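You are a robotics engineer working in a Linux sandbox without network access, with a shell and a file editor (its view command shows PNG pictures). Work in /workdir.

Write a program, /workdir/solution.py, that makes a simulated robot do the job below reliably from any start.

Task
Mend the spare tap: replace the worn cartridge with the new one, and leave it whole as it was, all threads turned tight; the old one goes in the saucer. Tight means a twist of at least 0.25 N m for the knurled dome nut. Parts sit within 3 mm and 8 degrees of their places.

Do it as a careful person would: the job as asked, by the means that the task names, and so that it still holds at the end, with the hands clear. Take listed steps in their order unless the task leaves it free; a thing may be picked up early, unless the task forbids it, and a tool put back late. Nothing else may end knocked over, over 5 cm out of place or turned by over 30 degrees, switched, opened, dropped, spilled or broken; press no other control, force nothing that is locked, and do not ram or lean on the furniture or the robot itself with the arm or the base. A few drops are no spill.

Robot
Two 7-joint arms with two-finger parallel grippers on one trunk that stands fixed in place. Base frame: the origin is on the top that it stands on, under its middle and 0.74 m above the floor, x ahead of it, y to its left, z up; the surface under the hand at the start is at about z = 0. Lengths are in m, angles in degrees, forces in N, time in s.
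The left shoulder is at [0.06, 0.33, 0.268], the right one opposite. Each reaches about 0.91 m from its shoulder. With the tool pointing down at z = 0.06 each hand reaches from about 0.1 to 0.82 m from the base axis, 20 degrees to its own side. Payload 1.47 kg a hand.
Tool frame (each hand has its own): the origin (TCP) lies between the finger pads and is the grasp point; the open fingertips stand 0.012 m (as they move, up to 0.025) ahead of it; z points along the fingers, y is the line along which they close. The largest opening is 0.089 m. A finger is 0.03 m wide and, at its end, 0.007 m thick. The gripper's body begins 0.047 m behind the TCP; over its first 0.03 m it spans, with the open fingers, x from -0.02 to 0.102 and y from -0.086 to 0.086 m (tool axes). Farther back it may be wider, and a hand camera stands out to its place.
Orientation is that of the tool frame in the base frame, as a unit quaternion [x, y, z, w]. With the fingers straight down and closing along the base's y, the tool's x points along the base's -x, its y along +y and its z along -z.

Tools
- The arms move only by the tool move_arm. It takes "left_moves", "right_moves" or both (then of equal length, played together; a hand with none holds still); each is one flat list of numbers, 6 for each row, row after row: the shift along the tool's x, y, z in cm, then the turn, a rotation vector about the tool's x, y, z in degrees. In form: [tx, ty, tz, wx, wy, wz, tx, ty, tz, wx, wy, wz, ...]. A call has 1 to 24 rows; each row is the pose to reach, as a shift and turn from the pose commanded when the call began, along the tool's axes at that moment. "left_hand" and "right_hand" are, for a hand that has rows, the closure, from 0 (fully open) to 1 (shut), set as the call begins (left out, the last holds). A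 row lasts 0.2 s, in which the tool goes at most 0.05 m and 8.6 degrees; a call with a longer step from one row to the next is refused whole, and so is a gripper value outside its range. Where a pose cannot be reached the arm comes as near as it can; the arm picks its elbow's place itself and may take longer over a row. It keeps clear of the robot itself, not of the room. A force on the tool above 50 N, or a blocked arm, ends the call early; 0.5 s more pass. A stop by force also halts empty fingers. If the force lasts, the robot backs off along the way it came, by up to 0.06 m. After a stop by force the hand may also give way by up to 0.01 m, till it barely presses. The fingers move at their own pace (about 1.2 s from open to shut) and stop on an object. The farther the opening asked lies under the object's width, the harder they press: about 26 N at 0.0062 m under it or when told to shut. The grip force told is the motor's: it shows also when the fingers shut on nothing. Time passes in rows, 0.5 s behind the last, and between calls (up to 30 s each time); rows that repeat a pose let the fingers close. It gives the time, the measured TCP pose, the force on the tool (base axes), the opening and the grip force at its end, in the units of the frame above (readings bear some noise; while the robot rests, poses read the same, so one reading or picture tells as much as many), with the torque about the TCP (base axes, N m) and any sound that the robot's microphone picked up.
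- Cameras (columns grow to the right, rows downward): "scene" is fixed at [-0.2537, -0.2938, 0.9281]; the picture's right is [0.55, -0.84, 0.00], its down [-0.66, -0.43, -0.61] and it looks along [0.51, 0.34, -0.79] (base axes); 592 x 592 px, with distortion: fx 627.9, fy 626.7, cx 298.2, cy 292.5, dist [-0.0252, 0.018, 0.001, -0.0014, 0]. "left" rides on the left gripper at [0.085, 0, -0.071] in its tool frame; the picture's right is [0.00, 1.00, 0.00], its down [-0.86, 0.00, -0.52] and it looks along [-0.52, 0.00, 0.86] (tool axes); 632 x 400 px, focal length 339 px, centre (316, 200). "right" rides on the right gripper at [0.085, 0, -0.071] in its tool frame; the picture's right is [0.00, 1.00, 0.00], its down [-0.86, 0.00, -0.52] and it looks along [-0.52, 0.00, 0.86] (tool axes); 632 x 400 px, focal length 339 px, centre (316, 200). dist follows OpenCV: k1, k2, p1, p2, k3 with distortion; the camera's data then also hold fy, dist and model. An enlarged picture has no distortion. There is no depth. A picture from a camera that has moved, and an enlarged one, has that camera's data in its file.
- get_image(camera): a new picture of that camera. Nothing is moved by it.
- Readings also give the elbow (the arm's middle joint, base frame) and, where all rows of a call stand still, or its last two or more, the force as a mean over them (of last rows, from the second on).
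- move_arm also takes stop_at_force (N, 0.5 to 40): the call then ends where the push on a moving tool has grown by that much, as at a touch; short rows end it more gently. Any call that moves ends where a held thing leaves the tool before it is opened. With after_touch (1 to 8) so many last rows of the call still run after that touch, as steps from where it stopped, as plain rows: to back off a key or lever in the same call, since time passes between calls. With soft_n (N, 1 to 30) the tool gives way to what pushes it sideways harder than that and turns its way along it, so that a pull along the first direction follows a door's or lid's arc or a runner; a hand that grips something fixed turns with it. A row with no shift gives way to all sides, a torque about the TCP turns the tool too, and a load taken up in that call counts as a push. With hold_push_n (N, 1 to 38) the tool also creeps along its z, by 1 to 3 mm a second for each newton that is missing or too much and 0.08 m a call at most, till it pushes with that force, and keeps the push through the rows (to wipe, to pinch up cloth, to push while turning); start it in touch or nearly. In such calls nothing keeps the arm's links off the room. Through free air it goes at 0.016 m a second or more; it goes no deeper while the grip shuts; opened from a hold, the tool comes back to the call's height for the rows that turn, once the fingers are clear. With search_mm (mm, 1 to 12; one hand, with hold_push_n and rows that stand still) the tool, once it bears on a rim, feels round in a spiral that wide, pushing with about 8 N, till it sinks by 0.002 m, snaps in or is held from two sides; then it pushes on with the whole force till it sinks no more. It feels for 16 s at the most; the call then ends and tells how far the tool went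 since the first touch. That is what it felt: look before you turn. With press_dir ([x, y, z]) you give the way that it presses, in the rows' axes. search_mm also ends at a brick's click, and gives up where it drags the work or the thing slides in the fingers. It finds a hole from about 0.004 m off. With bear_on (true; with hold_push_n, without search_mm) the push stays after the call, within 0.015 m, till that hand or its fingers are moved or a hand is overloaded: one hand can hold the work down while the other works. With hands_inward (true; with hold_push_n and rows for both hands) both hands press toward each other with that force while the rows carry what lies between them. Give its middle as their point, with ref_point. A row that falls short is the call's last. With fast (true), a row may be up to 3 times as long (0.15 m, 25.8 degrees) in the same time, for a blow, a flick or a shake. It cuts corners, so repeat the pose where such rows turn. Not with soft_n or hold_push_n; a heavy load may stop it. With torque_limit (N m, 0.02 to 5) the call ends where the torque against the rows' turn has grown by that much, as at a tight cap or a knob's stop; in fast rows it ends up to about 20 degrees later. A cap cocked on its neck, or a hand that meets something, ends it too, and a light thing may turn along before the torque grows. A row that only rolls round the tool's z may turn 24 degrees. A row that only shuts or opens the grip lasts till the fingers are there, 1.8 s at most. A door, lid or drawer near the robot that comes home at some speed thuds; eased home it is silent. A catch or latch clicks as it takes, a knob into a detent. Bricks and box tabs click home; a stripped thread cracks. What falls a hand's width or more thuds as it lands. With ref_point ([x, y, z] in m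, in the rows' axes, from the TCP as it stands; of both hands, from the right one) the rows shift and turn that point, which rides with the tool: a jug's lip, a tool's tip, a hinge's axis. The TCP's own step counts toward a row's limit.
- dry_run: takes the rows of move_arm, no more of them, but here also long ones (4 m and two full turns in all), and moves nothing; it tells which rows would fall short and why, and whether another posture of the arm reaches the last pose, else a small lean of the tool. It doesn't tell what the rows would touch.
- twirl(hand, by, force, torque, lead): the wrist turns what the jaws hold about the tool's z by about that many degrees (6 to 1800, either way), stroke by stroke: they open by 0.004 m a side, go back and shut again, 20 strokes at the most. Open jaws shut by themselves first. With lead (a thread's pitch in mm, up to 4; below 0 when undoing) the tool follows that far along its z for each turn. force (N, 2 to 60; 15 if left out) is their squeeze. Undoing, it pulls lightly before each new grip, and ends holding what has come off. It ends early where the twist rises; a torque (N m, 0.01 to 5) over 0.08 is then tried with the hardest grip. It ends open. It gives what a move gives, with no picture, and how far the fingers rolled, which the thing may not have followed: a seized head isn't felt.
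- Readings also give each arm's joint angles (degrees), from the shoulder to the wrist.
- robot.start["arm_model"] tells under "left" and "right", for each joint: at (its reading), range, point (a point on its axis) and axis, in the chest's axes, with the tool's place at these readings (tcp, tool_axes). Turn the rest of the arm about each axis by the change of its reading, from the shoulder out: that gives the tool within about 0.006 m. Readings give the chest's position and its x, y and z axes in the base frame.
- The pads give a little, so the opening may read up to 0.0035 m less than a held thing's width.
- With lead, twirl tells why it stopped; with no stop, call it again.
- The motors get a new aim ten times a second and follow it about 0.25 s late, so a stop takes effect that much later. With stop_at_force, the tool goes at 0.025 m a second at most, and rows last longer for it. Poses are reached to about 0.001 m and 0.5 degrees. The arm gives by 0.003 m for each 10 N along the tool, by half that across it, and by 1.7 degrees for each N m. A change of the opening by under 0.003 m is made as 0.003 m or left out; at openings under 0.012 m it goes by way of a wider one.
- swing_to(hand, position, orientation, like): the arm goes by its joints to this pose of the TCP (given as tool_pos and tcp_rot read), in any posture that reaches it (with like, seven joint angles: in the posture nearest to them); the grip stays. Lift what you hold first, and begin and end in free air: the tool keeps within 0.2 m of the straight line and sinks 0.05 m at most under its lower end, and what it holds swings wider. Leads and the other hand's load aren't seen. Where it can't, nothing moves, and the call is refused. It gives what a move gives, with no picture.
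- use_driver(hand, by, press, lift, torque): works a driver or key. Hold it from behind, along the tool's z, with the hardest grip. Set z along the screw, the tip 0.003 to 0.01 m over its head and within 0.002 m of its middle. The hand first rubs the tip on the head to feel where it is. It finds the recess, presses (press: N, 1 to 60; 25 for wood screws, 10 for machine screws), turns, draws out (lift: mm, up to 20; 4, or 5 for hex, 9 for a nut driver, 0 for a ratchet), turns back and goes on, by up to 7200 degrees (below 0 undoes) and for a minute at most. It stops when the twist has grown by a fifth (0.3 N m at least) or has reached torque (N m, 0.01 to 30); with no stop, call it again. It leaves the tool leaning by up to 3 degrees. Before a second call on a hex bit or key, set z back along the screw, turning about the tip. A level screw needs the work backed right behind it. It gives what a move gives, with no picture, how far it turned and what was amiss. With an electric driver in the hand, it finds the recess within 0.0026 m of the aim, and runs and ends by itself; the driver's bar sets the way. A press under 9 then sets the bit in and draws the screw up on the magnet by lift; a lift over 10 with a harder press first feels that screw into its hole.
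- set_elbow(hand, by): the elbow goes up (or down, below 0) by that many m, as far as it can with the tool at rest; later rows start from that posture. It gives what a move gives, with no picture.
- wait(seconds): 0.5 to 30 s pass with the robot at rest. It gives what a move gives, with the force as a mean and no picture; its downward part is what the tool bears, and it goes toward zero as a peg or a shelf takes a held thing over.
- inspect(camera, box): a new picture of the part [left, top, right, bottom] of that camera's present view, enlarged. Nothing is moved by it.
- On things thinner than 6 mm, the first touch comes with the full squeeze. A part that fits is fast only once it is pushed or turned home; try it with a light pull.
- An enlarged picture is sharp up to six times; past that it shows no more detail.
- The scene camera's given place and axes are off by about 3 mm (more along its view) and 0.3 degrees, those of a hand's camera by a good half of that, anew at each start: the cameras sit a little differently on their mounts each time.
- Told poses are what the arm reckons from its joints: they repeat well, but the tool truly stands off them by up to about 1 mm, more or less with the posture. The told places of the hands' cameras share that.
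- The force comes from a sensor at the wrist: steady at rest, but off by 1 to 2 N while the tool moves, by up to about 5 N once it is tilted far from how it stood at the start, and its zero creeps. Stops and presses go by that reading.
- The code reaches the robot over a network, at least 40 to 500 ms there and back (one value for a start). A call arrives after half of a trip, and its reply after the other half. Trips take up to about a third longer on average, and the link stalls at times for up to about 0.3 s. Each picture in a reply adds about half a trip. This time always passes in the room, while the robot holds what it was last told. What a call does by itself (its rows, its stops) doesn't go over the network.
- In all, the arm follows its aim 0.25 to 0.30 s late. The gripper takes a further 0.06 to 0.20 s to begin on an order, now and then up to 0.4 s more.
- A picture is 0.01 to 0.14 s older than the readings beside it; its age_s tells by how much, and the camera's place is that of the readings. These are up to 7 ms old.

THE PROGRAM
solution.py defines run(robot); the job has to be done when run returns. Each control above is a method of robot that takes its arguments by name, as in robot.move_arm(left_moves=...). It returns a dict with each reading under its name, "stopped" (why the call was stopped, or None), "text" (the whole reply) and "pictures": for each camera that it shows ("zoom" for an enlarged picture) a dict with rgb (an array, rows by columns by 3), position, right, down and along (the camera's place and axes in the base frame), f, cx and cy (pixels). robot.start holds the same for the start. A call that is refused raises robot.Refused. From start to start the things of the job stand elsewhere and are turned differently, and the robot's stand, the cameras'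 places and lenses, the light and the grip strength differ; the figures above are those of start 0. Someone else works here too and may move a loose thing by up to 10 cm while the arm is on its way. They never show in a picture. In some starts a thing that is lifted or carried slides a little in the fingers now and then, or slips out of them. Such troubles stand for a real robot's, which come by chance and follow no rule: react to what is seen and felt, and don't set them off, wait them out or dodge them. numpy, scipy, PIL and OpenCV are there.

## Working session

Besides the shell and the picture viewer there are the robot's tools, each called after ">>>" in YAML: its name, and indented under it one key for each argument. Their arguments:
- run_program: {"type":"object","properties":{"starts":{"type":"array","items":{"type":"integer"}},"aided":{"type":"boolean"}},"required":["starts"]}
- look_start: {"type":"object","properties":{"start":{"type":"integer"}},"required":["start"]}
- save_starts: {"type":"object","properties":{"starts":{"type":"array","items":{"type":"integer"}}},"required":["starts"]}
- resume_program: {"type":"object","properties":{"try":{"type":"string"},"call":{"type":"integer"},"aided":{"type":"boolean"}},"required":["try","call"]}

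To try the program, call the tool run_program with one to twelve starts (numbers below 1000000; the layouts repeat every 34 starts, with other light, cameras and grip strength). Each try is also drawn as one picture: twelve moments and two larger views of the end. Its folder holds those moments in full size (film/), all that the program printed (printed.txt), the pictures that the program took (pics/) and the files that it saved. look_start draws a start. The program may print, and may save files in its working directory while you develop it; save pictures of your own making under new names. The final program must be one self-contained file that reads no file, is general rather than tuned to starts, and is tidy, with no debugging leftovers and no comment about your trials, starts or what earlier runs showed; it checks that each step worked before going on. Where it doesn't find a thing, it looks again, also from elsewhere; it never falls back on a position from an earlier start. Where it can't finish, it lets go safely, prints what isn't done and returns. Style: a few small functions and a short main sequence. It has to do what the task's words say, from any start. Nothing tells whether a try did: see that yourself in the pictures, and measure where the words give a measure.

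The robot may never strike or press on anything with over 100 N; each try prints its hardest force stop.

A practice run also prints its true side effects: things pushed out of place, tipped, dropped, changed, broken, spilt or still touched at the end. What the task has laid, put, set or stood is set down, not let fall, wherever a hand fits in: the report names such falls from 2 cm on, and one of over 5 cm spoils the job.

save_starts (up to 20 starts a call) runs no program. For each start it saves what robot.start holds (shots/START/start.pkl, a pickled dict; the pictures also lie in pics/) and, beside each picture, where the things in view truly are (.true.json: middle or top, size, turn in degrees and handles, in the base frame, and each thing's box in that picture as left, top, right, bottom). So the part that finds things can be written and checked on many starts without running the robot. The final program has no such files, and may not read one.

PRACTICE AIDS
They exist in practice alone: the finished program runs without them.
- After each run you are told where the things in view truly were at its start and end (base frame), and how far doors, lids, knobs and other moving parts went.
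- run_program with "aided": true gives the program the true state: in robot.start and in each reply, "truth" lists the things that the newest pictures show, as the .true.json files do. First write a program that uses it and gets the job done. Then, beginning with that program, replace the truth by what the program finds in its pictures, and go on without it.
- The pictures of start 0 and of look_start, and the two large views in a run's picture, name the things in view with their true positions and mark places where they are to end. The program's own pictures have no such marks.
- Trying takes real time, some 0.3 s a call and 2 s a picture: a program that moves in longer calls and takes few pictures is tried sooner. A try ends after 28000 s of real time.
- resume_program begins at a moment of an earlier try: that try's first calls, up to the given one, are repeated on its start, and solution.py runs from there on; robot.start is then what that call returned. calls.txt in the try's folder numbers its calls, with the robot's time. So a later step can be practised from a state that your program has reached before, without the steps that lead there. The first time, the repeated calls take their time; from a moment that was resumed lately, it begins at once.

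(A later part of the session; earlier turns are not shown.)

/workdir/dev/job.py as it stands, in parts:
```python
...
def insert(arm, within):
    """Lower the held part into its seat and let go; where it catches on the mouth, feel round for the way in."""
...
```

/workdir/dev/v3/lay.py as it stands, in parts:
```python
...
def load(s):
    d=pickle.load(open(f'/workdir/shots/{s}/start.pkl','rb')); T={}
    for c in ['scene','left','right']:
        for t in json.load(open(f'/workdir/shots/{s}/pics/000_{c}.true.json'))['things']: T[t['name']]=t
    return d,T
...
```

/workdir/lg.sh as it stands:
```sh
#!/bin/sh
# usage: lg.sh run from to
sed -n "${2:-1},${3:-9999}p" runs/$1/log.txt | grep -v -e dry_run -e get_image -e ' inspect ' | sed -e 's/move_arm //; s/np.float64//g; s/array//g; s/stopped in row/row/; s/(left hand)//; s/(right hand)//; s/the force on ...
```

```bash
cd /workdir/dev && cat see.py look.py
```

```text
# ---------------------------------------------------------------- seeing

class Picture:
    """A picture with its camera, and its colours as logs of their ratio to the bench top's."""

    def __init__(self, data, mount, bare=None, wood=None):
        self.told = frame(data["position"], np.c_[data["right"], data["down"], data["along"]])
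        self.pose = self.told @ mount
        self.lens = np.array([[data["f"], 0, data["cx"]], [0, data.get("fy", data["f"]), data["cy"]], [0, 0, 1]])
        rgb = cv2.GaussianBlur(np.asarray(data["rgb"], np.float32), (0, 0), 0.9)
        if "dist" in data:
            rgb = cv2.undistort(rgb, self.lens, np.array(data["dist"]))
        self.size = np.array(rgb.shape[1::-1])
        self.wood = wood
        if bare is not None:
            colours = self.sample(rgb, bare)
            colours = colours[colours[:, 2] < 0.88 * colours[:, 0]]
            self.wood = np.median(colours, 0) if len(colours) > 30 or wood is None else wood
        r, g, b = np.log((rgb + 3) / (self.wood + 3)).transpose(2, 0, 1)
        red, blue, light = r - g, b - g, (r + g + b) / 3
        warm, violet = (blue - red < 0.15) & (light > -1), blue + 0.5 * red
        self.masks = {"red": red > 0.3, "dark": (light < -0.45) & (blue - red > 0.12) | (light < -1.1),
                      "blue": (violet > 0.38) & (red < -0.05), "teal": (violet < 0.38) & (blue > 0.3) & (red < -0.22)}
        self.masks.update(pale=~np.any(list(self.masks.values()), 0), warm=warm, wood=warm & (abs(red + 0.5 * blue) < 0.065))
        self.redness, self.slopes = r - b, np.gradient(np.log(rgb + 6), axis=(0, 1))

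    def project(self, points, pose=None):
        local = apply(inv(self.pose if pose is None else pose), points) @ self.lens.T
        return local[..., :2] / np.maximum(local[..., 2:], 1e-3)

    def onto(self, pixel, height):
        """Where the pixel's ray meets the level plane at that height."""
        ray = self.pose[:3, :3] @ inv(self.lens) @ np.r_[pixel, 1]
        return self.pose[:3, 3] + ray * (height - self.pose[2, 3]) / min(ray[2], -1e-3)

    def scale(self, point):
        """Pixels to the metre there."""
        return self.lens[0, 0] / max(apply(inv(self.pose), point)[2], 0.05)

    def sample(self, image, points):
        """The image's values at the points; zero for those out of view."""
        pixels = self.project(points).round().astype(int).clip(-1, self.size) + 1
        return np.pad(image, [(1, 1), (1, 1), (0, 0)][:image.ndim])[pixels[..., 1], pixels[..., 0]]

    def shows(self, points):
        return (abs(self.project(points) - self.size / 2) < self.size / 2 - 1).all(-1)

    def blobs(self, mask):
        """The pixels (column, row) of each patch of the mask."""
        patches = ndimage.value_indices(ndimage.label(mask)[0], ignore_value=0).values()
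        return [np.c_[columns, rows] for rows, columns in patches if len(rows) > 8]

    def edge_map(self, blur, point):
        """For each pixel a vector: its length (up to 1) tells how clearly an edge runs there, half its angle which way."""
        dy, dx = self.slopes
        terms = np.dstack([(dy * dy - dx * dx).sum(2), (-2 * dx * dy).sum(2), (dx * dx + dy * dy).sum(2)])
        terms = cv2.GaussianBlur(terms, (0, 0), np.clip(blur * self.scale(point), 0.8, 12))
        return terms[..., :2] / (terms[..., 2:] + 4 * np.median(terms[..., 2]) + 1e-6)


def visible(edges, pose, eye):
    """The pieces of a shape's creases and outline that face the eye."""
    facing = np.einsum("nkj,nj->kn", edges[:, 2:], apply(inv(pose), eye) - edges[:, 0]) > 0
    return edges[(facing[0] != facing[1]) | facing[0] & (np.einsum("nj,nj->n", edges[:, 2], edges[:, 3]) < 0.7)]


def agreement(maps, part, pose, moves):
    """How well the part's edges fit the views' edge maps, from -1 to 1, after each small move (shift, turn about its middle)."""
    scores, length, middle = 0, 0, apply(pose, (0, 0, part.middle))
    for view, edge_map in maps:
        edges = visible(part.edges, pose, view.pose[:3, 3])
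        points = apply(pose, edges[:, 0])
        run = (view.project(points + edges[:, 1] @ pose[:3, :3].T) - view.project(points)) @ (1, 1j) / view.scale(middle)
        wanted = abs(run) * np.exp(2j * np.angle(run))
        axes = np.eye(3)[:, None] + 0 * points
        terms = np.vstack([[points - view.pose[:3, 3]], axes, np.cross(axes, points - middle)]) @ view.pose[:3, :3] @ view.lens.T
        u, v, w = np.insert(moves, 0, 1, 1).astype(np.float32) @ terms.transpose(2, 0, 1).astype(np.float32, order="C")
        seen = cv2.remap(edge_map, u / w, v / w, cv2.INTER_LINEAR)
        scores += seen.reshape(len(moves), -1) @ wanted.astype(np.complex64).view(np.float32)
        length += abs(run).sum()
    return scores / length


def refine(maps, part, pose, spread):
    """Improve the pose by trying small moves and narrowing in on the best ones."""
    spread = np.diag(spread)
    for _ in range(12):
        moves = RANDOM.normal(size=(200, 6)) @ spread
        best = moves[np.argsort(-agreement(maps, part, pose, moves))[:20]]
        move, middle = best.mean(0), apply(pose, (0, 0, part.middle))
        pose = frame(middle + move[:3], Rot.from_rotvec(move[3:]).as_matrix()) @ frame(-middle) @ pose
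        spread = np.linalg.qr(np.vstack([0.7 * spread, 0.17 * (best - 0.6 * move)]), "r")
    return pose


def rating(maps, part, pose):
    """About 1 for a good match: the agreement of the edges, lowered where the colour within them is wrong."""
    inside = apply(pose, 0.7 * part.edges[:, 0] + (0, 0, 0.3 * part.middle))
    right = np.concatenate([view.sample(view.masks[part.colour], inside[view.shows(inside)]) for view, _ in maps])
    return agreement(maps, part, pose, np.zeros((1, 6)))[0] / part.clarity * min(1, 2.5 * right.sum() / (len(right) + 1))


def locate(views, name, points, attitudes, level=True):
    """Ratings and poses, best first, of the part set on one of the points in one of the attitudes; `level` keeps its tilt."""
    part, found, picks = PARTS[name], [], []
    reach = 0.7 * np.median(norm(part.edges[:, 0, :2], axis=1))
    coloured = [view.sample(ndimage.distance_transform_edt(~view.masks[part.colour]) < reach * view.scale(points.mean(0)),
                            points + (0, 0, part.middle)) for view in views]
    points = points[np.any(coloured, 0)]
    if not len(points):
        return [(0, None)]
    rough, fine = ([(view, view.edge_map(blur, points.mean(0))) for view in views] for blur in (0.0013, 0.0004))
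    tiles = np.unique((points[:, :2] - points[:, :2].min(0)) // 0.1, axis=0, return_inverse=True)[1].ravel()
    for tile in (points[tiles == k] for k in range(tiles.max() + 1)):
        moves = np.c_[tile - tile.mean(0), 0 * tile]
        for attitude in attitudes:
            pose = part.set_on(tile.mean(0), attitude)
            scores = agreement(rough, part, pose, moves)
            found.append((scores.max(), frame(moves[scores.argmax(), :3]) @ pose))
    for _, pose in sorted(found, key=lambda pair: -pair[0]):
        if len(picks) < 8 and all(pose[:3, 2] @ other[:3, 2] < 0.85 or norm(pose[:3, 3] - other[:3, 3]) > 0.015 for other in picks):
            picks.append(pose)
    spread = np.array([0.002, 0.002, 0, 0, 0, 0.06] if level else [0.002, 0.002, 0.003, 0.15, 0.15, 0.06])
    picks = [refine(fine, part, refine(rough, part, pose, spread), spread / 3) for pose in picks]
    return sorted(((rating(fine, part, pose), pose) for pose in picks), key=lambda pair: -pair[0])


def patch(point, half, heights=(0,)):
    """Points in a square round the point, raised by each of the heights."""
    steps = np.arange(-half, half + 0.001, 0.003 if half < 0.1 else 0.004)
    return point + np.stack(np.meshgrid(steps, steps, heights), -1).reshape(-1, 3)


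def find_dots(view, height):
    """The handle's pose by its red and blue dots, which lie at that height, and their pixels."""
    span = int(0.006 * view.scale(view.onto(view.size / 2, height))) | 1
    disc, dots = cv2.getStructuringElement(cv2.MORPH_ELLIPSE, (span, span)), []
    for sign in (1, -1):
        peaks = cv2.morphologyEx(sign * view.redness, cv2.MORPH_TOPHAT, disc)
        dots.append([])
        for pixels in view.blobs(peaks > 0.2):
            weights = peaks[pixels[:, 1], pixels[:, 0]]
            pixels = pixels[weights > 0.5 * np.percentile(weights, 90)]
            point = view.onto(pixels.mean(0), height)
            if 0.0022 < 4 * np.sqrt(np.linalg.eigvalsh(np.cov(pixels.T, bias=True))[1]) / view.scale(point) < 0.0052:
                dots[-1].append((weights.mean(), pixels.mean(0), point))
    pairs = [(min(red[0], blue[0]), red, blue) for red in dots[0] for blue in dots[1]
             if abs(norm(red[2] - blue[2]) - 2 * DOTS[0, 1]) < 0.0012]
    if not pairs:
        return None, None
    _, red, blue = max(pairs, key=lambda pair: pair[0])
    (x, y, _), (dx, dy, _) = (red[2] + blue[2]) / 2, red[2] - blue[2]
    return standing(x, y, height - DOTS[0, 2], np.degrees(np.arctan2(-dx, dy))), np.array([red[1], blue[1]])


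def find_lug(views, pose):
    """The pose of an upright cartridge turned so that its x points along the lug, if a view shows that."""
    yaws, found = np.arange(-180, 180, 2), []
    ring = apply(pose, LUG[0] * np.c_[np.cos(np.radians(yaws)), np.sin(np.radians(yaws)), 0 * yaws] + (0, 0, LUG[1]))
    for view in views:
        scale = view.scale(pose[:3, 3])
        for pixels in view.blobs(view.masks["red"]):
            off, area = norm(view.project(ring) - pixels.mean(0), axis=1) / scale, len(pixels) / scale ** 2
            if off.min() < 0.004 and 3e-6 < area < 1e-4:
                found.append((area, yaws[off.argmin()]))
    return pose @ turn("z", max(found)[1]) if found else None


# ---------------------------------------------------------------- looking round

def seat_of(bench, name):
    return bench.places["tap"] @ PARTS[name].seat


def set_tap(bench, handle):
    bench.places["tap"] = handle @ inv(HANDLE.seat)
    for name in ("handle", "nut", "worn cartridge"):
        bench.places[name] = seat_of(bench, name)


def best_arm(bench, cost):
    """The arm that does a thing most easily, the one at the tap by choice; the other one is parked."""
    arm, other = sorted(bench.arms, key=lambda arm: min(cost(arm), 200) + 10 * (arm is not bench.main))
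    if norm(other.pose[:3, 3] - other.chain.poses(PARKED[None])[0, :3, 3]) > 0.02:
        other.travel(PARKED)
    return arm


def measure(bench, camera, view, name, place):
    """The part's pose by an enlarged picture, if the view shows it about there and lying the same way."""
    part = PARTS[name]
    for half in (0.012, 0.12):
        rough = locate([view], name, patch(part.foot(place), half), [place])[0][1]
        if rough is None:
            continue
        close = bench.zoom(camera, view, apply(rough, (0, 0, part.middle)), abs(part.edges[:, 0, :2]).max() + 0.025)
        score, pose = locate([close], name, patch(part.foot(rough), 0.006), [rough])[0]
        if score < (0.62 if abs(place[2, 2]) > 0.99 else 0.48):
            continue
        if name == "handle" or abs(pose[2, 2]) < 0.99:
            return pose
        pose = frame(pose[:3, 3], place[:3, :3])
        if name != "new cartridge":
            return pose
        lug = find_lug([close], pose)
        return lug if lug is not None else pose if norm(pose[:2, 3] - place[:2, 3]) < 0.005 else None
    return None


def spot_tap(bench, views):
    """The tap's pose, where its bracket and the dots on its handle agree."""
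    for _, pose in locate(list(views.values()), "tap", AREA, PARTS["tap"].rests)[:3]:
        for camera in views if pose is not None else ():
            dots = apply(pose @ HANDLE.seat, DOTS).mean(0)
            handle = find_dots(bench.zoom(camera, views[camera], dots, 0.03), dots[2])[0]
            if handle is not None and norm(handle[:2, 3] - pose[:2, 3]) < 0.02 and abs(handle[:3, 0] @ pose[:3, 0]) > 0.94:
                return handle @ inv(HANDLE.seat)
    return None


def survey(bench):
    """Map the bench and find the tap, the saucer and the new cartridge, from further places if need be."""
    wanted = ("tap", "saucer", "new cartridge")
    for x, y in ((0.2, 0.18), (0.27, 0.42), (0.12, 0.12)):
        for arm in sorted(bench.arms, key=lambda arm: abs(arm.pose[1, 3])):
            arm.jaws(0.015)
            with suppress(Trouble):
                arm.approach([standing(x, y if arm.side == "left" else -y, 0.52, 180) @ DOWN @ inv(CAMERA)], 0.015, rise=0)
        views = {camera: bench.picture(camera) for camera in ("left", "right", "scene")}
        for view in views.values():
            bench.map_from(view)
        for name in set(wanted) - set(bench.places):
            score, pose = (1, spot_tap(bench, views)) if name == "tap" else locate(list(views.values()), name, AREA, [UPRIGHT])[0]
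            if pose is not None and score > 0.45:
                bench.places[name] = pose
        if len(bench.places) == len(wanted):
            set_tap(bench, seat_of(bench, "handle"))
            return bench.chart()
    raise Trouble("not found: " + ", ".join(set(wanted) - set(bench.places)))


def calibrate(arm):
    """Look at the handle's dots with the wrist rolled several ways: this tells how the camera sits, and where the tap is."""
    bench, handle = arm.bench, arm.bench.places["handle"]
    arm.jaws(0.065)
    bench.wanted = "handle"
    arm.approach([handle @ grip for grip in HANDLE.grips], 0.065)
    arm.at_tap, hover, sights = arm.q, arm.aim, []
    for roll in (*np.linspace(*arm.free_roll(0.065), 3), None):
        if roll is None:
            arm.swing(arm.at_tap, hover)
            arm.move(up(-0.055) @ hover, stop_at_force=8)
        else:
            arm.swing(arm.rolled(arm.at_tap, roll), hover @ turn("z", roll))
        close = bench.zoom(arm.side, bench.picture(arm.side), apply(handle, DOTS).mean(0), 0.015)
        pixels = find_dots(close, apply(handle, DOTS)[0, 2])[1]
        if pixels is not None:
            sights.append((close, pixels))
    arm.move(hover)
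    if len(sights) < 2:
        raise Trouble("the handle's dots were not seen")

    def poses(v):
        return frame(v[:3], Rot.from_rotvec(v[3:6]).as_matrix()), handle @ standing(*v[6:])

    def errors(v):
        mount, place = poses(v)
        off = [(view.project(apply(place, DOTS), view.told @ mount) - pixels) / view.scale(place[:3, 3]) for view, pixels in sights]
        return np.r_[np.ravel(off) / 0.0001, v / [0.002, 0.002, 0.002, 0.003, 0.003, 0.003, 1, 1, 0.0007, 99]]

    bench.mounts[arm.side], handle = poses(least_squares(errors, np.zeros(10), x_scale="jac").x)
    set_tap(bench, handle)


def look_round(bench, point, distance, radius=None):
    """Views of a point from three sides, enlarged to that radius if one is given."""
    sides = [[standing(*point, yaw + off) @ DOWN @ turn("y", -lean) @ up(-distance - back) @ inv(CAMERA)
              for off in (-35, 0, 35) for lean, back in ((31, 0), (31, 0.1), (15, 0.05))] for yaw in (60, 180, 300)]
    arm = best_arm(bench, lambda arm: sum(min(arm.postures(goals, WIDE, 0, 6, alone=True)[1].min(), 25) for goals in sides))
    arm.jaws(WIDE)
    views = []
    for goals in sides:
        with suppress(Blocked):
            arm.approach(goals, WIDE, rise=0)
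            view = bench.picture(arm.side)
            views.append(bench.zoom(arm.side, view, point, radius) if radius else view)
    return views


def likely_points(bench, name):
    """Where a lost part may be: where it was last, then wherever something looks like it from afar."""
    last, tap = bench.lost[name], bench.places["tap"][:3, 3]
    if last[2] > 0.08 and norm(last[:2] - tap[:2]) < 0.11:
        yield tap + (0, 0, 0.14)
    yield last * (1, 1, 0)
    for middle in (last * (1, 1, 0), tap + (0, 0.25, 0), tap - (0, 0.25, 0)):
        views = look_round(bench, np.r_[np.clip(middle[0], 0.12, 0.3), middle[1:]], 0.5) + [bench.picture("scene")]
        points = bench.resting(patch(middle, 0.3))
        seen = []
        for score, pose in locate(views, name, points, PARTS[name].rests):
            if score > 0.3 and len(seen) < 3 and all(norm(pose[:3, 3] - other) > 0.05 for other in seen):
                seen.append(pose[:3, 3])
                yield PARTS[name].foot(pose)
        yield tap + (0, 0, 0.14)


def examine(bench, name, point):
    """The part's pose if it lies near the point, on the bench or on top of the tap, and how sure that is."""
    part, tap = PARTS[name], bench.places["tap"][:3, 3]
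    if point[2] > 0.1 and part.seat is not None:
        views = look_round(bench, point, 0.25, 0.06 + 0.03 * (name == "handle"))
        tilts = range(15, 50 if name == "handle" else 180, 15)
        attitudes = [UPRIGHT, DOWN] + [pose for tilt in tilts for pose in spun(turn("y", tilt), int(16 / np.sin(np.radians(tilt))))]
        if name == "handle":
            attitudes = [pose @ turn("z", yaw) for pose in attitudes[::2] for yaw in range(0, 360, 12)]
        points = patch(tap, 0.021, part.seat[2, 3] + np.arange(-0.004, 0.045, 0.007))
    else:
        views = look_round(bench, point * (1, 1, 0) + (0, 0, 0.02), 0.31, 0.09)
        points, attitudes = bench.resting(patch(point, 0.065)), part.rests
    score, pose = locate(views, name, points, attitudes, level=False)[0] if len(views) > 1 else (0, None)
    if score < 0.65:
        return 0, None
    if tilt_of(pose) > 8:
        pose = up(max(0, bench.floor(part.foot(pose)) - part.foot(pose)[2])) @ pose
        return score, pose if name == "handle" else pose @ turn("z", np.degrees(np.arctan2(pose[2, 1], pose[2, 0])))
    floor = bench.floor(pose[:3, 3])
    pose = standing(*pose[:2, 3], floor if pose[2, 3] < floor + 0.008 else pose[2, 3], yaw_of(pose))
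    if name not in ("handle", "saucer") and norm(pose[:3, 3] - seat_of(bench, name)[:3, 3]) < 0.007:
        return score, seat_of(bench, name)
    lug = find_lug(views, pose) if name == "new cartridge" else None
    return score, pose if lug is None else lug


def search(bench, name):
    """Find a lost part: take a clear sight of it at once, a doubtful one only when a few more places show none better."""
    best = 0, None
    for count, point in enumerate(likely_points(bench, name)):
        best = max(best, examine(bench, name, point), key=lambda found: found[0])
        if best[0] > 0.83 or best[0] and count >= 3:
            break
    if best[1] is None:
        raise Trouble(f"the {name} is nowhere to be seen")
    bench.places[name] = best[1]
    del bench.lost[name]


def confirm(arm, name):
    """See where the part is from where the hand stands; if it does not show from there, go and look for it."""
    bench = arm.bench
    seen = measure(bench, arm.side, bench.picture(arm.side), name, bench.places[name])
    if seen is None:
        bench.lose(name)
        return search(bench, name)
    bench.places[name] = seen
```

```bash
cd /workdir/dev && cat aid.py slip.py tumble.py rest.py t_right.py edge.py
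```

```text
# ---- dev only
import pickle, time, traceback
np.set_printoptions(precision=4, suppress=True, linewidth=200)
LOG, TEXT = [], []
TRUE_NAMES = {"handle": "tap handle", "nut": "knurled dome nut", "saucer": "scrap tray"}
def note(*a):
    TEXT.append(' '.join(str(x) for x in a))
_call = Bench.call
class Overtime(Exception): pass
T0 = [0]
def logged_call(self, control, **kw):
    if time.time() - T0[0] > 1320: raise Overtime()
    t = time.process_time()
    try:
        r = _call(self, control, **kw)
    except Blocked as e:
        LOG.append(dict(control=control, kw=kw, refused=str(e))); note(len(LOG), control, 'REFUSED', e); raise
    e = {k: v for k, v in self.state.items() if k not in ('pictures', 'arm_model')}
    e['pics'] = {c: {k: v for k, v in p.items() if k != 'rgb'} for c, p in (r.get('pictures') or {}).items()}
    e.update(control=control, kw=kw, places={k: v.copy() for k, v in self.places.items()}, tag=TAG[0],
             holds={a.side: (a.holds, a.grip) for a in self.arms}, mounts={k: v.copy() for k, v in self.mounts.items()})
    LOG.append(e)
    SEEN.update({t['name']: t for t in r.get('truth') or []})
    side = kw.get('hand') or ('left' if 'left_moves' in kw else 'right' if 'right_moves' in kw else None)
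    extra = ' | '.join(l for l in r['text'].split('\n') if l and not l.startswith(('left_', 'right_', 'chest', 'time', 'left joints', 'right joints', 'stopped in')))
    if side and control != 'dry_run':
        a = [a for a in self.arms if a.side == side][0]
        opts = {k: v for k, v in kw.items() if not k.endswith('moves') and k not in ('hand', 'position', 'orientation', 'like')}
        note(len(LOG), '%.1f' % r['time_s'], control, side[0], opts or '', 'p', a['tool_pos'], 'yaw %.1f' % yaw_of(a.pose), 'F', a['wrist_force'], 'Tz', a['torque'][2], 'o', a['opening'], 'g', a['grip_force'],
             'q', a['joint angles'].round().astype(int), ('STOP ' + str(r['stopped'])[:90]) if r['stopped'] else '', extra[:300])
    else:
        note(len(LOG), control, kw.get('camera', ''), TAG[0], extra[:260] if control == 'dry_run' else '')
    return r
Bench.call = logged_call
TAG = ['']
_route = Arm.route
def logged_route(self, goal):
    if time.time() - T0[0] > 1320: raise Overtime()
    t = time.process_time()
    try:
        way = _route(self, goal)
    except Blocked:
        note('  route FAILED', self.side, np.degrees(self.q).round(), np.degrees(goal).round(), self.room(np.array([self.q, goal]), self.hand()).round(3).tolist(), '%.1f s' % (time.process_time() - t)); raise
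    note('  route', self.side, len(way), 'legs; room', self.room(np.array([self.q, goal]), self.hand()).round(3).tolist(), '%.1f s' % (time.process_time() - t))
    return way
Arm.route = logged_route
def true_place(bench, name):
    for t in bench.state.get('truth') or []:
        if t['name'] == TRUE_NAMES.get(name, name) or t['name'] == name:
            return place_of(name, t)
def place_of(name, t):
    if name == 'saucer':
        c = t.get('top') or t['centre']; return standing(c[0], c[1], 0, 0)
    yaw = t['yaw'] + (180 if name == 'handle' else -90 if 'cartridge' in name else 0)
    off = 0.035 if name == 'handle' else 0.0015 if 'cartridge' in name else 0
    return standing(t['centre'][0], t['centre'][1], t['foot_top_z'][0], yaw) @ frame((-off, 0, 0))
def tagged(fn):
    def inner(*a, **k):
        old = TAG[0]; TAG[0] = fn.__name__ + ':' + next((x for x in a[1:] if isinstance(x, str) and x in PARTS), '')
        note('##', TAG[0])
        try: return fn(*a, **k)
        except Trouble as e: note('## trouble', e); raise
        finally: TAG[0] = old
    inner.__name__ = fn.__name__
    return inner
for _n in 'survey calibrate take_hold lift carry_over put_aside insert move_aside stand_up fetch unscrew screw_down press_on search examine clear_hands find_the_things take_off_the_handle take_off_the_nut put_the_worn_cartridge_in_the_saucer fit_the_new_cartridge screw_the_nut_on_tight press_the_handle_on'.split():
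    if _n in globals(): globals()[_n] = tagged(globals()[_n])
SEEN = {}
CENTRE = {'nut': (0, 0, .0145), 'handle': (.035, 0, .021), 'worn cartridge': (0, 0, .0325), 'new cartridge': (0.0015, 0, .0325), 'saucer': (0, 0, .012)}
def compare(name, pose):
    t = SEEN.get(TRUE_NAMES.get(name, name))
    if pose is None: return 'None true %s' % (t and (t.get('centre') or t.get('top'), t.get('tilt')),)
    out = '%s tilt %.0f yaw %.0f' % (pose[:3, 3].round(3), tilt_of(pose), yaw_of(pose))
    if t: out += ' err %s true tilt %s yaw %.0f' % (((apply(pose, CENTRE[name]) - (t.get('centre') or t['top'])) * 1000).round(1), t.get('tilt'), (yaw_of(place_of(name, t))))
    return out
_measure = measure
def measure(bench, camera, view, name, place):
    pose = _measure(bench, camera, view, name, place); note('   measured', name, compare(name, pose)); return pose
_examine = examine
def examine(bench, name, point):
    t = time.process_time(); s, pose = _examine(bench, name, point); note('   examined', name, point.round(2), '%.2f' % s, compare(name, pose), '%.0f s' % (time.process_time() - t)); return s, pose
_locate = locate
def locate(views, name, *a, **k):
    r = _locate(views, name, *a, **k); note('     locate', name, len(views), ' '.join('%.2f@%.2f,%.2f/%.0f' % (s, p[0, 3], p[1, 3], tilt_of(p)) for s, p in r[:4] if p is not None)); return r
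_press_on, _screw_down = press_on, screw_down
def press_on(*a):
    r = _press_on(*a); note('   top ', r); return r
def screw_down(*a):
    r = _screw_down(*a); note('   turns', r); return r
_take_hold = take_hold
def take_hold(arm, name, **k):
    place = arm.bench.places[name]
    _take_hold(arm, name, **k)
    if k.get('rough'): note('   gripped ', name, 'w', arm.width, 'o', arm['opening'], 'lean %.0f' % (180 - tilt_of(arm.pose)), 'at', apply(arm.grip, (0, 0, .015)).round(3), 'ways', [(round(c), round(tilt_of(p))) for c, p in ways_down(name, arm.grip, arm.width)[:2]])
_set_tap = set_tap
def set_tap(bench, handle):
    _set_tap(bench, handle); note('   tap', bench.places['tap'][:3, 3], round(yaw_of(handle), 2), {k: v[:3, 3] * 1000 for k, v in bench.mounts.items()})
_spots = Bench.free_spots
def logged_spots(self, arms):
    spots = [s for _, s in zip(range(12), _spots(self, arms))]
    im = np.zeros(self.bare.shape + (3,), np.uint8); im[self.low] = (90, 60, 40); im[self.bare] = (120, 200, 220); im[self.open == 0] = (0, 0, 120)
    im[self.beside(np.vstack([self.things(), MAST] + [a.chain.column for a in self.arms])) < 0] = (255, 255, 255)
    im = cv2.resize(im, None, fx=4, fy=4, interpolation=cv2.INTER_NEAREST)
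    for k, (p, m) in enumerate(spots):
        cv2.putText(im, str(k), (int((p[1] + 0.7) * 400) - 3, int((p[0] + 0.3) * 400) + 6), 0, 0.4, (255, 0, 0), 1)
    cv2.imwrite('map_%03d.png' % len(LOG), im); note('   spots', [(p[:2].round(2).tolist(), round(float(m), 3)) for p, m in spots])
    return iter(spots)
Bench.free_spots = logged_spots
_run = run
def run(robot):
    T0[0] = time.time(); LOG.clear(); TEXT.clear(); t = time.process_time()
    try:
        _run(robot)
    except Exception:
        note(traceback.format_exc()); print(traceback.format_exc()[-200:])
    pickle.dump(dict(log=LOG, start={k: v for k, v in robot.start.items() if k != 'pictures'}), open('log.pkl', 'wb'))
    open('log.txt', 'w').write('\n'.join(TEXT))
    print('calls', len(LOG), 'sim', [e for e in LOG if 'time_s' in e][-1]['time_s'] if LOG else 0, 'cpu %.0f' % (time.process_time() - t))
# ---- dev only: lets go of carried parts at random, to practise the recovery
DROP = dict(left=3, rng=None, p=0.15, high=0.35)
_logged = Bench.call
def slipping_call(self, control, **kw):
    if DROP['rng'] is None:
        DROP['rng'] = np.random.default_rng(int(self.robot.start['pictures']['scene']['f'] * 1000))
    rng = DROP['rng']
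    arm = next((a for a in self.arms if a.holds and a.side == kw.get('hand')), None)
    if control == 'swing_to' and arm and DROP['left'] and not arm.rough and rng.random() < DROP['p'] * (1.3 if arm.pose[2, 3] > 0.17 else 0.7):
        DROP['left'] -= 1
        step = arm.pose[:3, :3].T @ (np.array(kw['position']) - arm.pose[:3, 3]); step *= min(1, 0.06 / norm(step))
        note('DROP', arm.holds, arm.pose[:3, 3])
        r = _logged(self, 'move_arm', **{arm.side + '_moves': np.ravel([np.r_[100 * step * k / 3, 0, 0, 0] for k in (1, 2, 3)]).tolist(), arm.side + '_hand': float(1 - (arm.width + 0.02) / WIDE)})
        return {**r, 'stopped': 'slip'}
    return _logged(self, control, **kw)
Bench.call = slipping_call
_run2 = run
def run(robot):
    DROP.update(left=3, rng=None)
    _run2(robot)
# ---- dev only: tumbles a part on purpose, to practise standing it up
def drill(robot):
    bench = Bench(robot); rng = np.random.default_rng(int(robot.start['pictures']['scene']['f'] * 1000))
    name = rng.choice(NAMES)
    attempt(find_the_things, bench)
    attempt(take_off_the_handle, bench) if name == 'handle' else None
    if name == 'nut': attempt(take_off_the_handle, bench), attempt(take_off_the_nut, bench)
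    if name == 'new cartridge': bench.lose(name)
    def throw(bench):
        arm = fetch(bench, name)
        spots = [s for s, _ in islice(bench.free_spots([arm]), 6)]; spot = spots[rng.integers(len(spots))]
        lean = turn('x', rng.choice([-1, 1]) * rng.uniform(55, 100)) @ turn('y', rng.uniform(-25, 25))
        arm.approach([standing(*spot[:2], 0.13, yaw) @ DOWN @ lean for yaw in range(0, 360, 30)], 0.05, rise=0)
        note('DROP', name, arm.pose[:3, 3]); arm.jaws(WIDE); bench.lose(release(arm))
    def mend_the_fall(bench):
        stand_up(bench, name)
    for k in range(8):
        if not attempt(throw, bench) or not attempt(mend_the_fall, bench): break
        print('stood up', k, 'at', bench.state['time_s'])
_run = drill
NAMES = ['handle'] * 5 + ['nut', 'new cartridge']
from edge import *
from fake import Fake
import types
def restore(run, call):
    run=glob.glob('/workdir/runs/'+run)[0]; L=pickle.load(open(run+'/log.pkl','rb')); es=entries(run)
    e=[x for x in es[:call] if 'places' in x][-1]
    f=Fake(0); f.start={**L['start'],**{k:v for k,v in e.items() if k not in('places','pics','holds','mounts','kw')}}; f.st=dict(f.start)
    b=Bench(f); b.places={k:v.copy() for k,v in e['places'].items()}
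    for a in b.arms:
        a.holds,a.grip=e['holds'][a.side]; a.width=a['opening']
    woods={}
    for x in es[:call]:
        if x.get('tag','').startswith('survey') and x['control']=='get_image':
            cam=x['kw']['camera']; ahead=(abs(CELLS[...,0]-.17)<.12)&(abs(CELLS[...,1])<.3)
            v=Picture(data(x),np.eye(4),CELLS[b.bare|ahead],woods.get(cam)); woods[cam]=v.wood; b.map_from(v)
    keep=b.places; b.places=[x for x in es[:call] if x.get('tag','').startswith('calibrate')][0]['places']; b.chart(); b.places=keep
    side=[x for x in es[:call] if x.get('tag','').startswith('calibrate') and 'hand' in x['kw']][-1]
    b.main=[a for a in b.arms if a.side==side['kw']['hand']][0]; b.main.at_tap=np.radians(side['kw']['like'])
    return b
from rest import *
b=restore(sys.argv[1],int(sys.argv[2])); arm=b.main; b.tries=1
spots=list(islice(b.free_spots(b.arms),12)); print([s[:2].round(2).tolist() for s,m in spots])
for name,att in (('new cartridge',turn('y',90)),('nut',turn('y',90)),('nut',DOWN),('handle',HANDLE.rests[36]),('handle',HANDLE.rests[72]),('handle',HANDLE.rests[108]),('handle',HANDLE.rests[108]@turn('x',22)),('nut',UPRIGHT),('handle',UPRIGHT),('new cartridge',UPRIGHT)):
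    keep=dict(b.places); t=time.time()
    b.places[name]=place=PARTS[name].set_on(spots[0][0],turn('z',RANDOM.uniform(0,360))@att)
    lean=lambda p:(round(np.degrees(np.arctan2(p[2,0],-p[2,2]))),round(np.degrees(np.arcsin(p[2,1]))))
    info={w:(len(g),round(float(min(c,default=0)))) for w in PARTS[name].holds for g,c in [rough_grips(name,place,w)]}; t=time.time()
    cost,width,grips=best_grips(arm,name,True); g=grips[0]
    ways=ways_down(name,g,width); del b.places[name]
    print(name,'tilt %.0f'%tilt_of(place),info,'width',width,'pick lean',lean(place@g),'tip',(apply(g,(0,0,.022))*1000).round(),'cost %.1f'%cost,'%.1fs'%(time.time()-t))
    for c,a in ways[:2]:
        t=time.time(); cs=[effort(arm,[g],width,[frame(s)@turn('z',y)@a for y in range(0,360,30)])[0] for s,m in spots]
        print('    tilt %.0f'%tilt_of(a),lean(a@g),'hand %.1f'%(1000*lowest(a@g,hand_balls(width))),np.round(cs),'%.1fs'%(time.time()-t))
    b.places=keep
import sys, time, collections; sys.path.insert(0,'/workdir/dev')
from data import *
from solution import *
def draw(im, view, name, pose, colour=(0,255,0)):
    e = visible(PARTS[name].edges, pose, view.pose[:3, 3])
    for a, b in zip(view.project(apply(pose, e[:, 0] - 0.3 * e[:, 1])), view.project(apply(pose, e[:, 0] + 0.3 * e[:, 1]))):
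        cv2.line(im, tuple((a * 16).clip(-1e6,1e6).astype(int).tolist()), tuple((b * 16).clip(-1e6,1e6).astype(int).tolist()), colour, 1, cv2.LINE_AA, 4)
def bright(e): return np.ascontiguousarray(np.clip(255*(data(e)['rgb'][:,:,::-1]/255.)**.7,0,255).astype(np.uint8))
def tile(ims, cols, sc=1.0):
    ims=[cv2.resize(im if im.shape[:2]==(400,632) else cv2.copyMakeBorder(cv2.resize(im,(400,400)),0,0,0,232,0),None,fx=sc,fy=sc,interpolation=cv2.INTER_AREA) for im in ims]
    while len(ims)%cols: ims.append(ims[0]*0)
    cv2.imwrite('/workdir/pics/m.png',np.vstack([np.hstack(ims[i:i+cols]) for i in range(0,len(ims),cols)]))
def tilt_of(p): return np.degrees(np.arccos(np.clip(p[2,2],-1,1)))
CENTRE={'nut':(0,0,.0145),'handle':(.035,0,.021),'worn cartridge':(0,0,.0325),'new cartridge':(0,0,.0325)}
AHEAD=CELLS[(abs(CELLS[...,0]-.17)<.12)&(abs(CELLS[...,1])<.3)]
def views_of(pattern):
    """(run, entry, view maker)"""
    for run in sorted(glob.glob('/workdir/runs/'+pattern)):
        if not os.path.exists(run+'/log.pkl'): continue
        es=[e for e in entries(run) if e.get('pics') and 'mounts' in e]; woods={}
        def make(e, woods=woods, es=es):
            cam=e['kw']['camera']
            if cam not in woods:
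                woods[cam]=Picture(data([x for x in es if x['kw']['camera']==cam and x['control']=='get_image'][0]),np.eye(4),AHEAD).wood
            return Picture(data(e),e['mounts'][cam],wood=woods[cam])
        yield os.path.basename(run), es, make
def truth_of(es,name):
    t=[t for e in es for t in e.get('truth') or [] if t['name']==TRUE_NAMES.get(name,name)]
    return t[-1] if t else None
```

```bash
cd /workdir; ls runs | tail -30; nproc; free -g
```

```text
022_start239
022_start241
022_start242
022_start244
022_start245
022_start246
023_start273
023_start275
024_start274
024_start276
024_start277
024_start278
024_start279
024_start280
024_start281
024_start282
024_start283
024_start287
024_start290
024_start303
025_start306
025_start307
025_start308
025_start309
025_start310
025_start311
025_start312
025_start313
025_start314
025_start315
2
               total        used        free      shared  buff/cache   available
Mem:               3           0           3           0           0           3
Swap:              0           0           0
```

```bash
cd /workdir && ./lg.sh 025_start307 1 9999 230 | grep -n -B6 -A3 REFUSED | head -90
```

```text
687- examined handle [0.22 0.55 0. ] 0.96 [0.231 0.545 0.026] tilt 105 yaw -89 err [0. 0.6 0.3] true tilt 103 yaw -89 3 s
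688-## stand_up:handle
689-## move_aside:handle
690-## take_hold:handle
691-617 947.8 l {'h 0.32} p [0.2861 0.5137 0.2153] yaw -25.0 F [0.4 1.3 0.4] Tz 0.0 o 0.06 g 0.0 q [-40 -36 1 151 0 65 -64] 
692- route left 1 legs; room [[0.055, 0.028], [0.094, 0.06]] 0.2 s
693:618 swing_to REFUSED swing_to was refused: it found no way there; nothing moved
694- route left 1 legs; room [[0.055, 0.028], [0.094, 0.06]] 0.1 s
695:619 swing_to REFUSED swing_to was refused: it found no way there; nothing moved
696-## trouble the left arm cannot get there
697-## trouble the left arm cannot get there
698-## trouble the left arm cannot get there
--
701-621 952.3 l {'saf': 15} p [0.2858 0.5137 0.2754] yaw -25.0 F [0.5 1.3 0.3] Tz -0.01 o 0.072 g 0.0 q [-39 -37 0 142 0 75 -64] 
702-## stand_up:handle
703-## move_aside:handle
704-## take_hold:handle
705-622 955.8 l {'h 0.32} p [0.2858 0.5137 0.2752] yaw -25.0 F [0.4 1.5 0.3] Tz -0.01 o 0.06 g 0.1 q [-39 -37 0 142 0 75 -64] 
706- route left 1 legs; room [[0.055, 0.028], [0.094, 0.06]] 0.1 s
707:623 swing_to REFUSED swing_to was refused: it found no way there; nothing moved
708- route left 1 legs; room [[0.055, 0.029], [0.094, 0.06]] 0.1 s
709:624 swing_to REFUSED swing_to was refused: it found no way there; nothing moved
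710-## trouble the left arm cannot get there
711-## trouble the left arm cannot get there
712-## trouble the left arm cannot get there
--
745- examined handle [0.22 0.55 0. ] 0.98 [0.232 0.545 0.025] tilt 102 yaw -90 err [-0.5 0.4 -0.5] true tilt 100 yaw -89 3 s
746-## stand_up:handle
747-## move_aside:handle
748-## take_hold:handle
749-651 993.6 l {'h 0.32} p [0.333 0.4921 0.3006] yaw -25.0 F [0.6 1.3 0.5] Tz 0.0 o 0.06 g 0.1 q [-28 -32 -2 134 -1 78 -55] 
750- route left 1 legs; room [[0.057, 0.022], [0.078, 0.059]] 0.1 s
751:652 swing_to REFUSED swing_to was refused: it found no way there; nothing moved
752- route left 1 legs; room [[0.057, 0.021], [0.078, 0.059]] 0.1 s
753:653 swing_to REFUSED swing_to was refused: it found no way there; nothing moved
754-## trouble the left arm cannot get there
755-## trouble the left arm cannot get there
756-## trouble the left arm cannot get there
--
789- examined handle [0.22 0.55 0. ] 0.95 [0.232 0.545 0.025] tilt 102 yaw -90 err [-0.4 0.8 -0.5] true tilt 100 yaw -89 3 s
790-## stand_up:handle
791-## move_aside:handle
792-## take_hold:handle
793-680 1033.2 l {'h 0.32} p [0.3339 0.4921 0.3 ] yaw -25.0 F [0.5 1.5 0.5] Tz 0.01 o 0.06 g 0.0 q [-29 -32 -1 134 -1 78 -55] 
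794- route left 1 legs; room [[0.057, 0.022], [0.078, 0.06]] 0.1 s
795:681 swing_to REFUSED swing_to was refused: it found no way there; nothing moved
796- route left 1 legs; room [[0.057, 0.021], [0.078, 0.06]] 0.1 s
797:682 swing_to REFUSED swing_to was refused: it found no way there; nothing moved
798-## trouble the left arm cannot get there
799-## trouble the left arm cannot get there
800-## trouble the left arm cannot get there
--
867- examined handle [0.22 0.55 0. ] 0.96 [0.24 0.552 0.025] tilt 102 yaw -91 err [-0.2 0.4 0.1] true tilt 100 yaw -90 3 s
868-## stand_up:handle
869-## move_aside:handle
870-## take_hold:handle
871-737 1110.5 l {'h 0.32} p [0.3381 0.4968 0.3006] yaw -25.1 F [0.7 1.3 0.9] Tz 0.0 o 0.06 g 0.0 q [-28 -30 -2 133 -1 77 -55] 
872- route left 1 legs; room [[0.057, 0.021], [0.078, 0.065]] 0.1 s
873:738 swing_to REFUSED swing_to was refused: it found no way there; nothing moved
874- route left 1 legs; room [[0.057, 0.021], [0.078, 0.065]] 0.1 s
875:739 swing_to REFUSED swing_to was refused: it found no way there; nothing moved
876-## trouble the left arm cannot get there
877-## trouble the left arm cannot get there
878-## trouble the left arm cannot get there
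```

```bash
cd /workdir && cat > /tmp/a.py <<'E'
import pickle,numpy as np,glob,sys
sys.path.insert(0,'/workdir/dev')
np.set_printoptions(precision=3,suppress=True,linewidth=200)
from rest import *
for run in sorted(glob.glob('/workdir/runs/02[2-5]*')):
    try: L=pickle.load(open(run+'/log.pkl','rb'))
    except Exception: continue
    last=None; seen=set()
    for i,e in enumerate(L['log']):
        if 'refused' in e and e['control']=='swing_to':
            s=e['kw']['hand']
            key=tuple(np.round(e['kw']['like'],-1))
            if key in seen: continue
            seen.add(key)
            print(run[-12:],i+1,s,np.array(last[s+'_joint angles']).round(),np.round(e['kw']['like']),np.array(last[s+'_tool_pos']),np.array(e['kw']['position']),e['refused'][20:70])
        elif 'time_s' in e: last=e
print(L['start']['arm_model']['left']['range'])
E
python3 /tmp/a.py
```

```text
022_start238 110 left [ -50.  -17.   47.  152.   46.   81. -150.] [ -91.  -17.   67.  167.   64.   87. -169.] [0.287 0.207 0.127] [0.26  0.226 0.097] : it found no way there; nothing moved
024_start290 173 left [ -90.  -72.   -7.  143.  -10.  108. -134.] [ -90.  -67.   -5.  153.    4.  108. -151.] [0.001 0.443 0.344] [0.072 0.431 0.276] : it found no way there; nothing moved
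024_start290 416 right [ 82.   5.  -4. 118.   0.  56. -17.] [ 95.   7.  -8. 112.   1.  61.  -3.] [0.157 0.143 0.184] [0.08  0.171 0.206] : it found no way there; nothing moved
024_start290 418 right [ 97.   6. -17. 113.   2.  62. -15.] [109.   8. -23. 112.   3.  61.  -5.] [0.135 0.157 0.211] [0.08  0.171 0.206] : it found no way there; nothing moved
024_start290 440 right [110.   8. -31. 116.   5.  58.  -9.] [128.  10. -43. 112.   7.  61.  -8.] [0.147 0.153 0.187] [0.081 0.171 0.206] : it found no way there; nothing moved
024_start290 441 right [110.   8. -31. 116.   5.  58.  -9.] [121.   9. -35. 112.   6.  61.  -6.] [0.147 0.153 0.187] [0.081 0.171 0.206] : it found no way there; nothing moved
024_start290 465 right [105.   8. -26. 115.   4.  57.  -8.] [114.   8. -28. 112.   4.  61.  -5.] [0.145 0.158 0.182] [0.08  0.17  0.206] : it found no way there; nothing moved
024_start290 485 right [ 81.   1.  -2. 123.  -0.  56.  -4.] [119.   8. -33. 112.   5.  61.  -6.] [0.144 0.122 0.185] [0.081 0.17  0.206] : it found no way there; nothing moved
024_start290 510 right [ 93.   6. -11. 116.   2.  58.  -2.] [115.   8. -29. 112.   4.  61.  -6.] [0.122 0.154 0.192] [0.081 0.17  0.206] : it found no way there; nothing moved
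024_start290 583 right [ 94.   6. -16. 118.   1.  57. -18.] [112.   8. -25. 112.   4.  61.  -5.] [0.163 0.144 0.182] [0.08  0.171 0.206] : it found no way there; nothing moved
024_start290 604 right [ 91.   5.  -8. 117.   1.  58.  -4.] [104.   7. -17. 112.   3.  61.  -4.] [0.121 0.152 0.193] [0.08  0.17  0.206] : it found no way there; nothing moved
024_start303 836 left [-58. -21.  52. 161.  52.  85. -23.] [ -70.   19.   61.  150.   38.   74. -152.] [0.238 0.205 0.108] [0.276 0.18  0.11 ] : it found no way there; nothing moved
024_start303 837 left [-58. -21.  52. 161.  52.  85. -23.] [ 68.  34. -21. 111.  -5. 106. 164.] [0.238 0.205 0.108] [0.275 0.16  0.11 ] : it found no way there; nothing moved
024_start303 838 left [-58. -21.  52. 161.  52.  85. -23.] [ -87.  -18.   72.  168.   74.   91. -167.] [0.238 0.205 0.108] [0.271 0.182 0.11 ] : it found no way there; nothing moved
024_start303 973 right [ 24.  10.   2.  41.   8. 119.  30.] [ 85.  46. -15.  46.  -2.  78.  51.] [ 0.443 -0.112  0.595] [0.254 0.352 0.276] : it found no way there; nothing moved
024_start303 975 right [ 43.  18.  10.  40.  -7. 107.  29.] [ 79.  46.  -1.  46. -12.  79.  54.] [0.412 0.063 0.556] [0.254 0.352 0.276] : it found no way there; nothing moved
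025_start307 618 left [-40. -36.   1. 151.   0.  65. -64.] [-107.  -32.    3.  176.   56.   60. -146.] [0.286 0.514 0.215] [0.154 0.539 0.095] : it found no way there; nothing moved
025_start307 619 left [-40. -36.   1. 151.   0.  65. -64.] [-110.  -32.    7.  176.   58.   62. -147.] [0.286 0.514 0.215] [0.154 0.539 0.095] : it found no way there; nothing moved
025_start307 623 left [-39. -37.   0. 142.   0.  75. -64.] [-104.  -32.    1.  177.   55.   59. -145.] [0.286 0.514 0.275] [0.154 0.539 0.095] : it found no way there; nothing moved
025_start307 624 left [-39. -37.   0. 142.   0.  75. -64.] [-115.  -32.   13.  176.   60.   64. -148.] [0.286 0.514 0.275] [0.154 0.539 0.095] : it found no way there; nothing moved
025_start307 652 left [-28. -32.  -2. 134.  -1.  78. -55.] [-118.  -34.   16.  177.   62.   66. -150.] [0.333 0.492 0.301] [0.155 0.537 0.094] : it found no way there; nothing moved
025_start307 738 left [-28. -30.  -2. 133.  -1.  77. -55.] [-97. -47.  18. 178.  56.  55.  58.] [0.338 0.497 0.301] [0.179 0.545 0.11 ] : it found no way there; nothing moved
025_start307 739 left [-28. -30.  -2. 133.  -1.  77. -55.] [-97. -47.  18. 178.  56.  55.  58.] [0.338 0.497 0.301] [0.179 0.545 0.11 ] : it found no way there; nothing moved
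[[-175.0, 175.0], [-116.0, 118.0], [-175.0, 175.0], [-3.0, 181.0], [-175.0, 175.0], [-95.0, 178.0], [-175.0, 175.0]]
```

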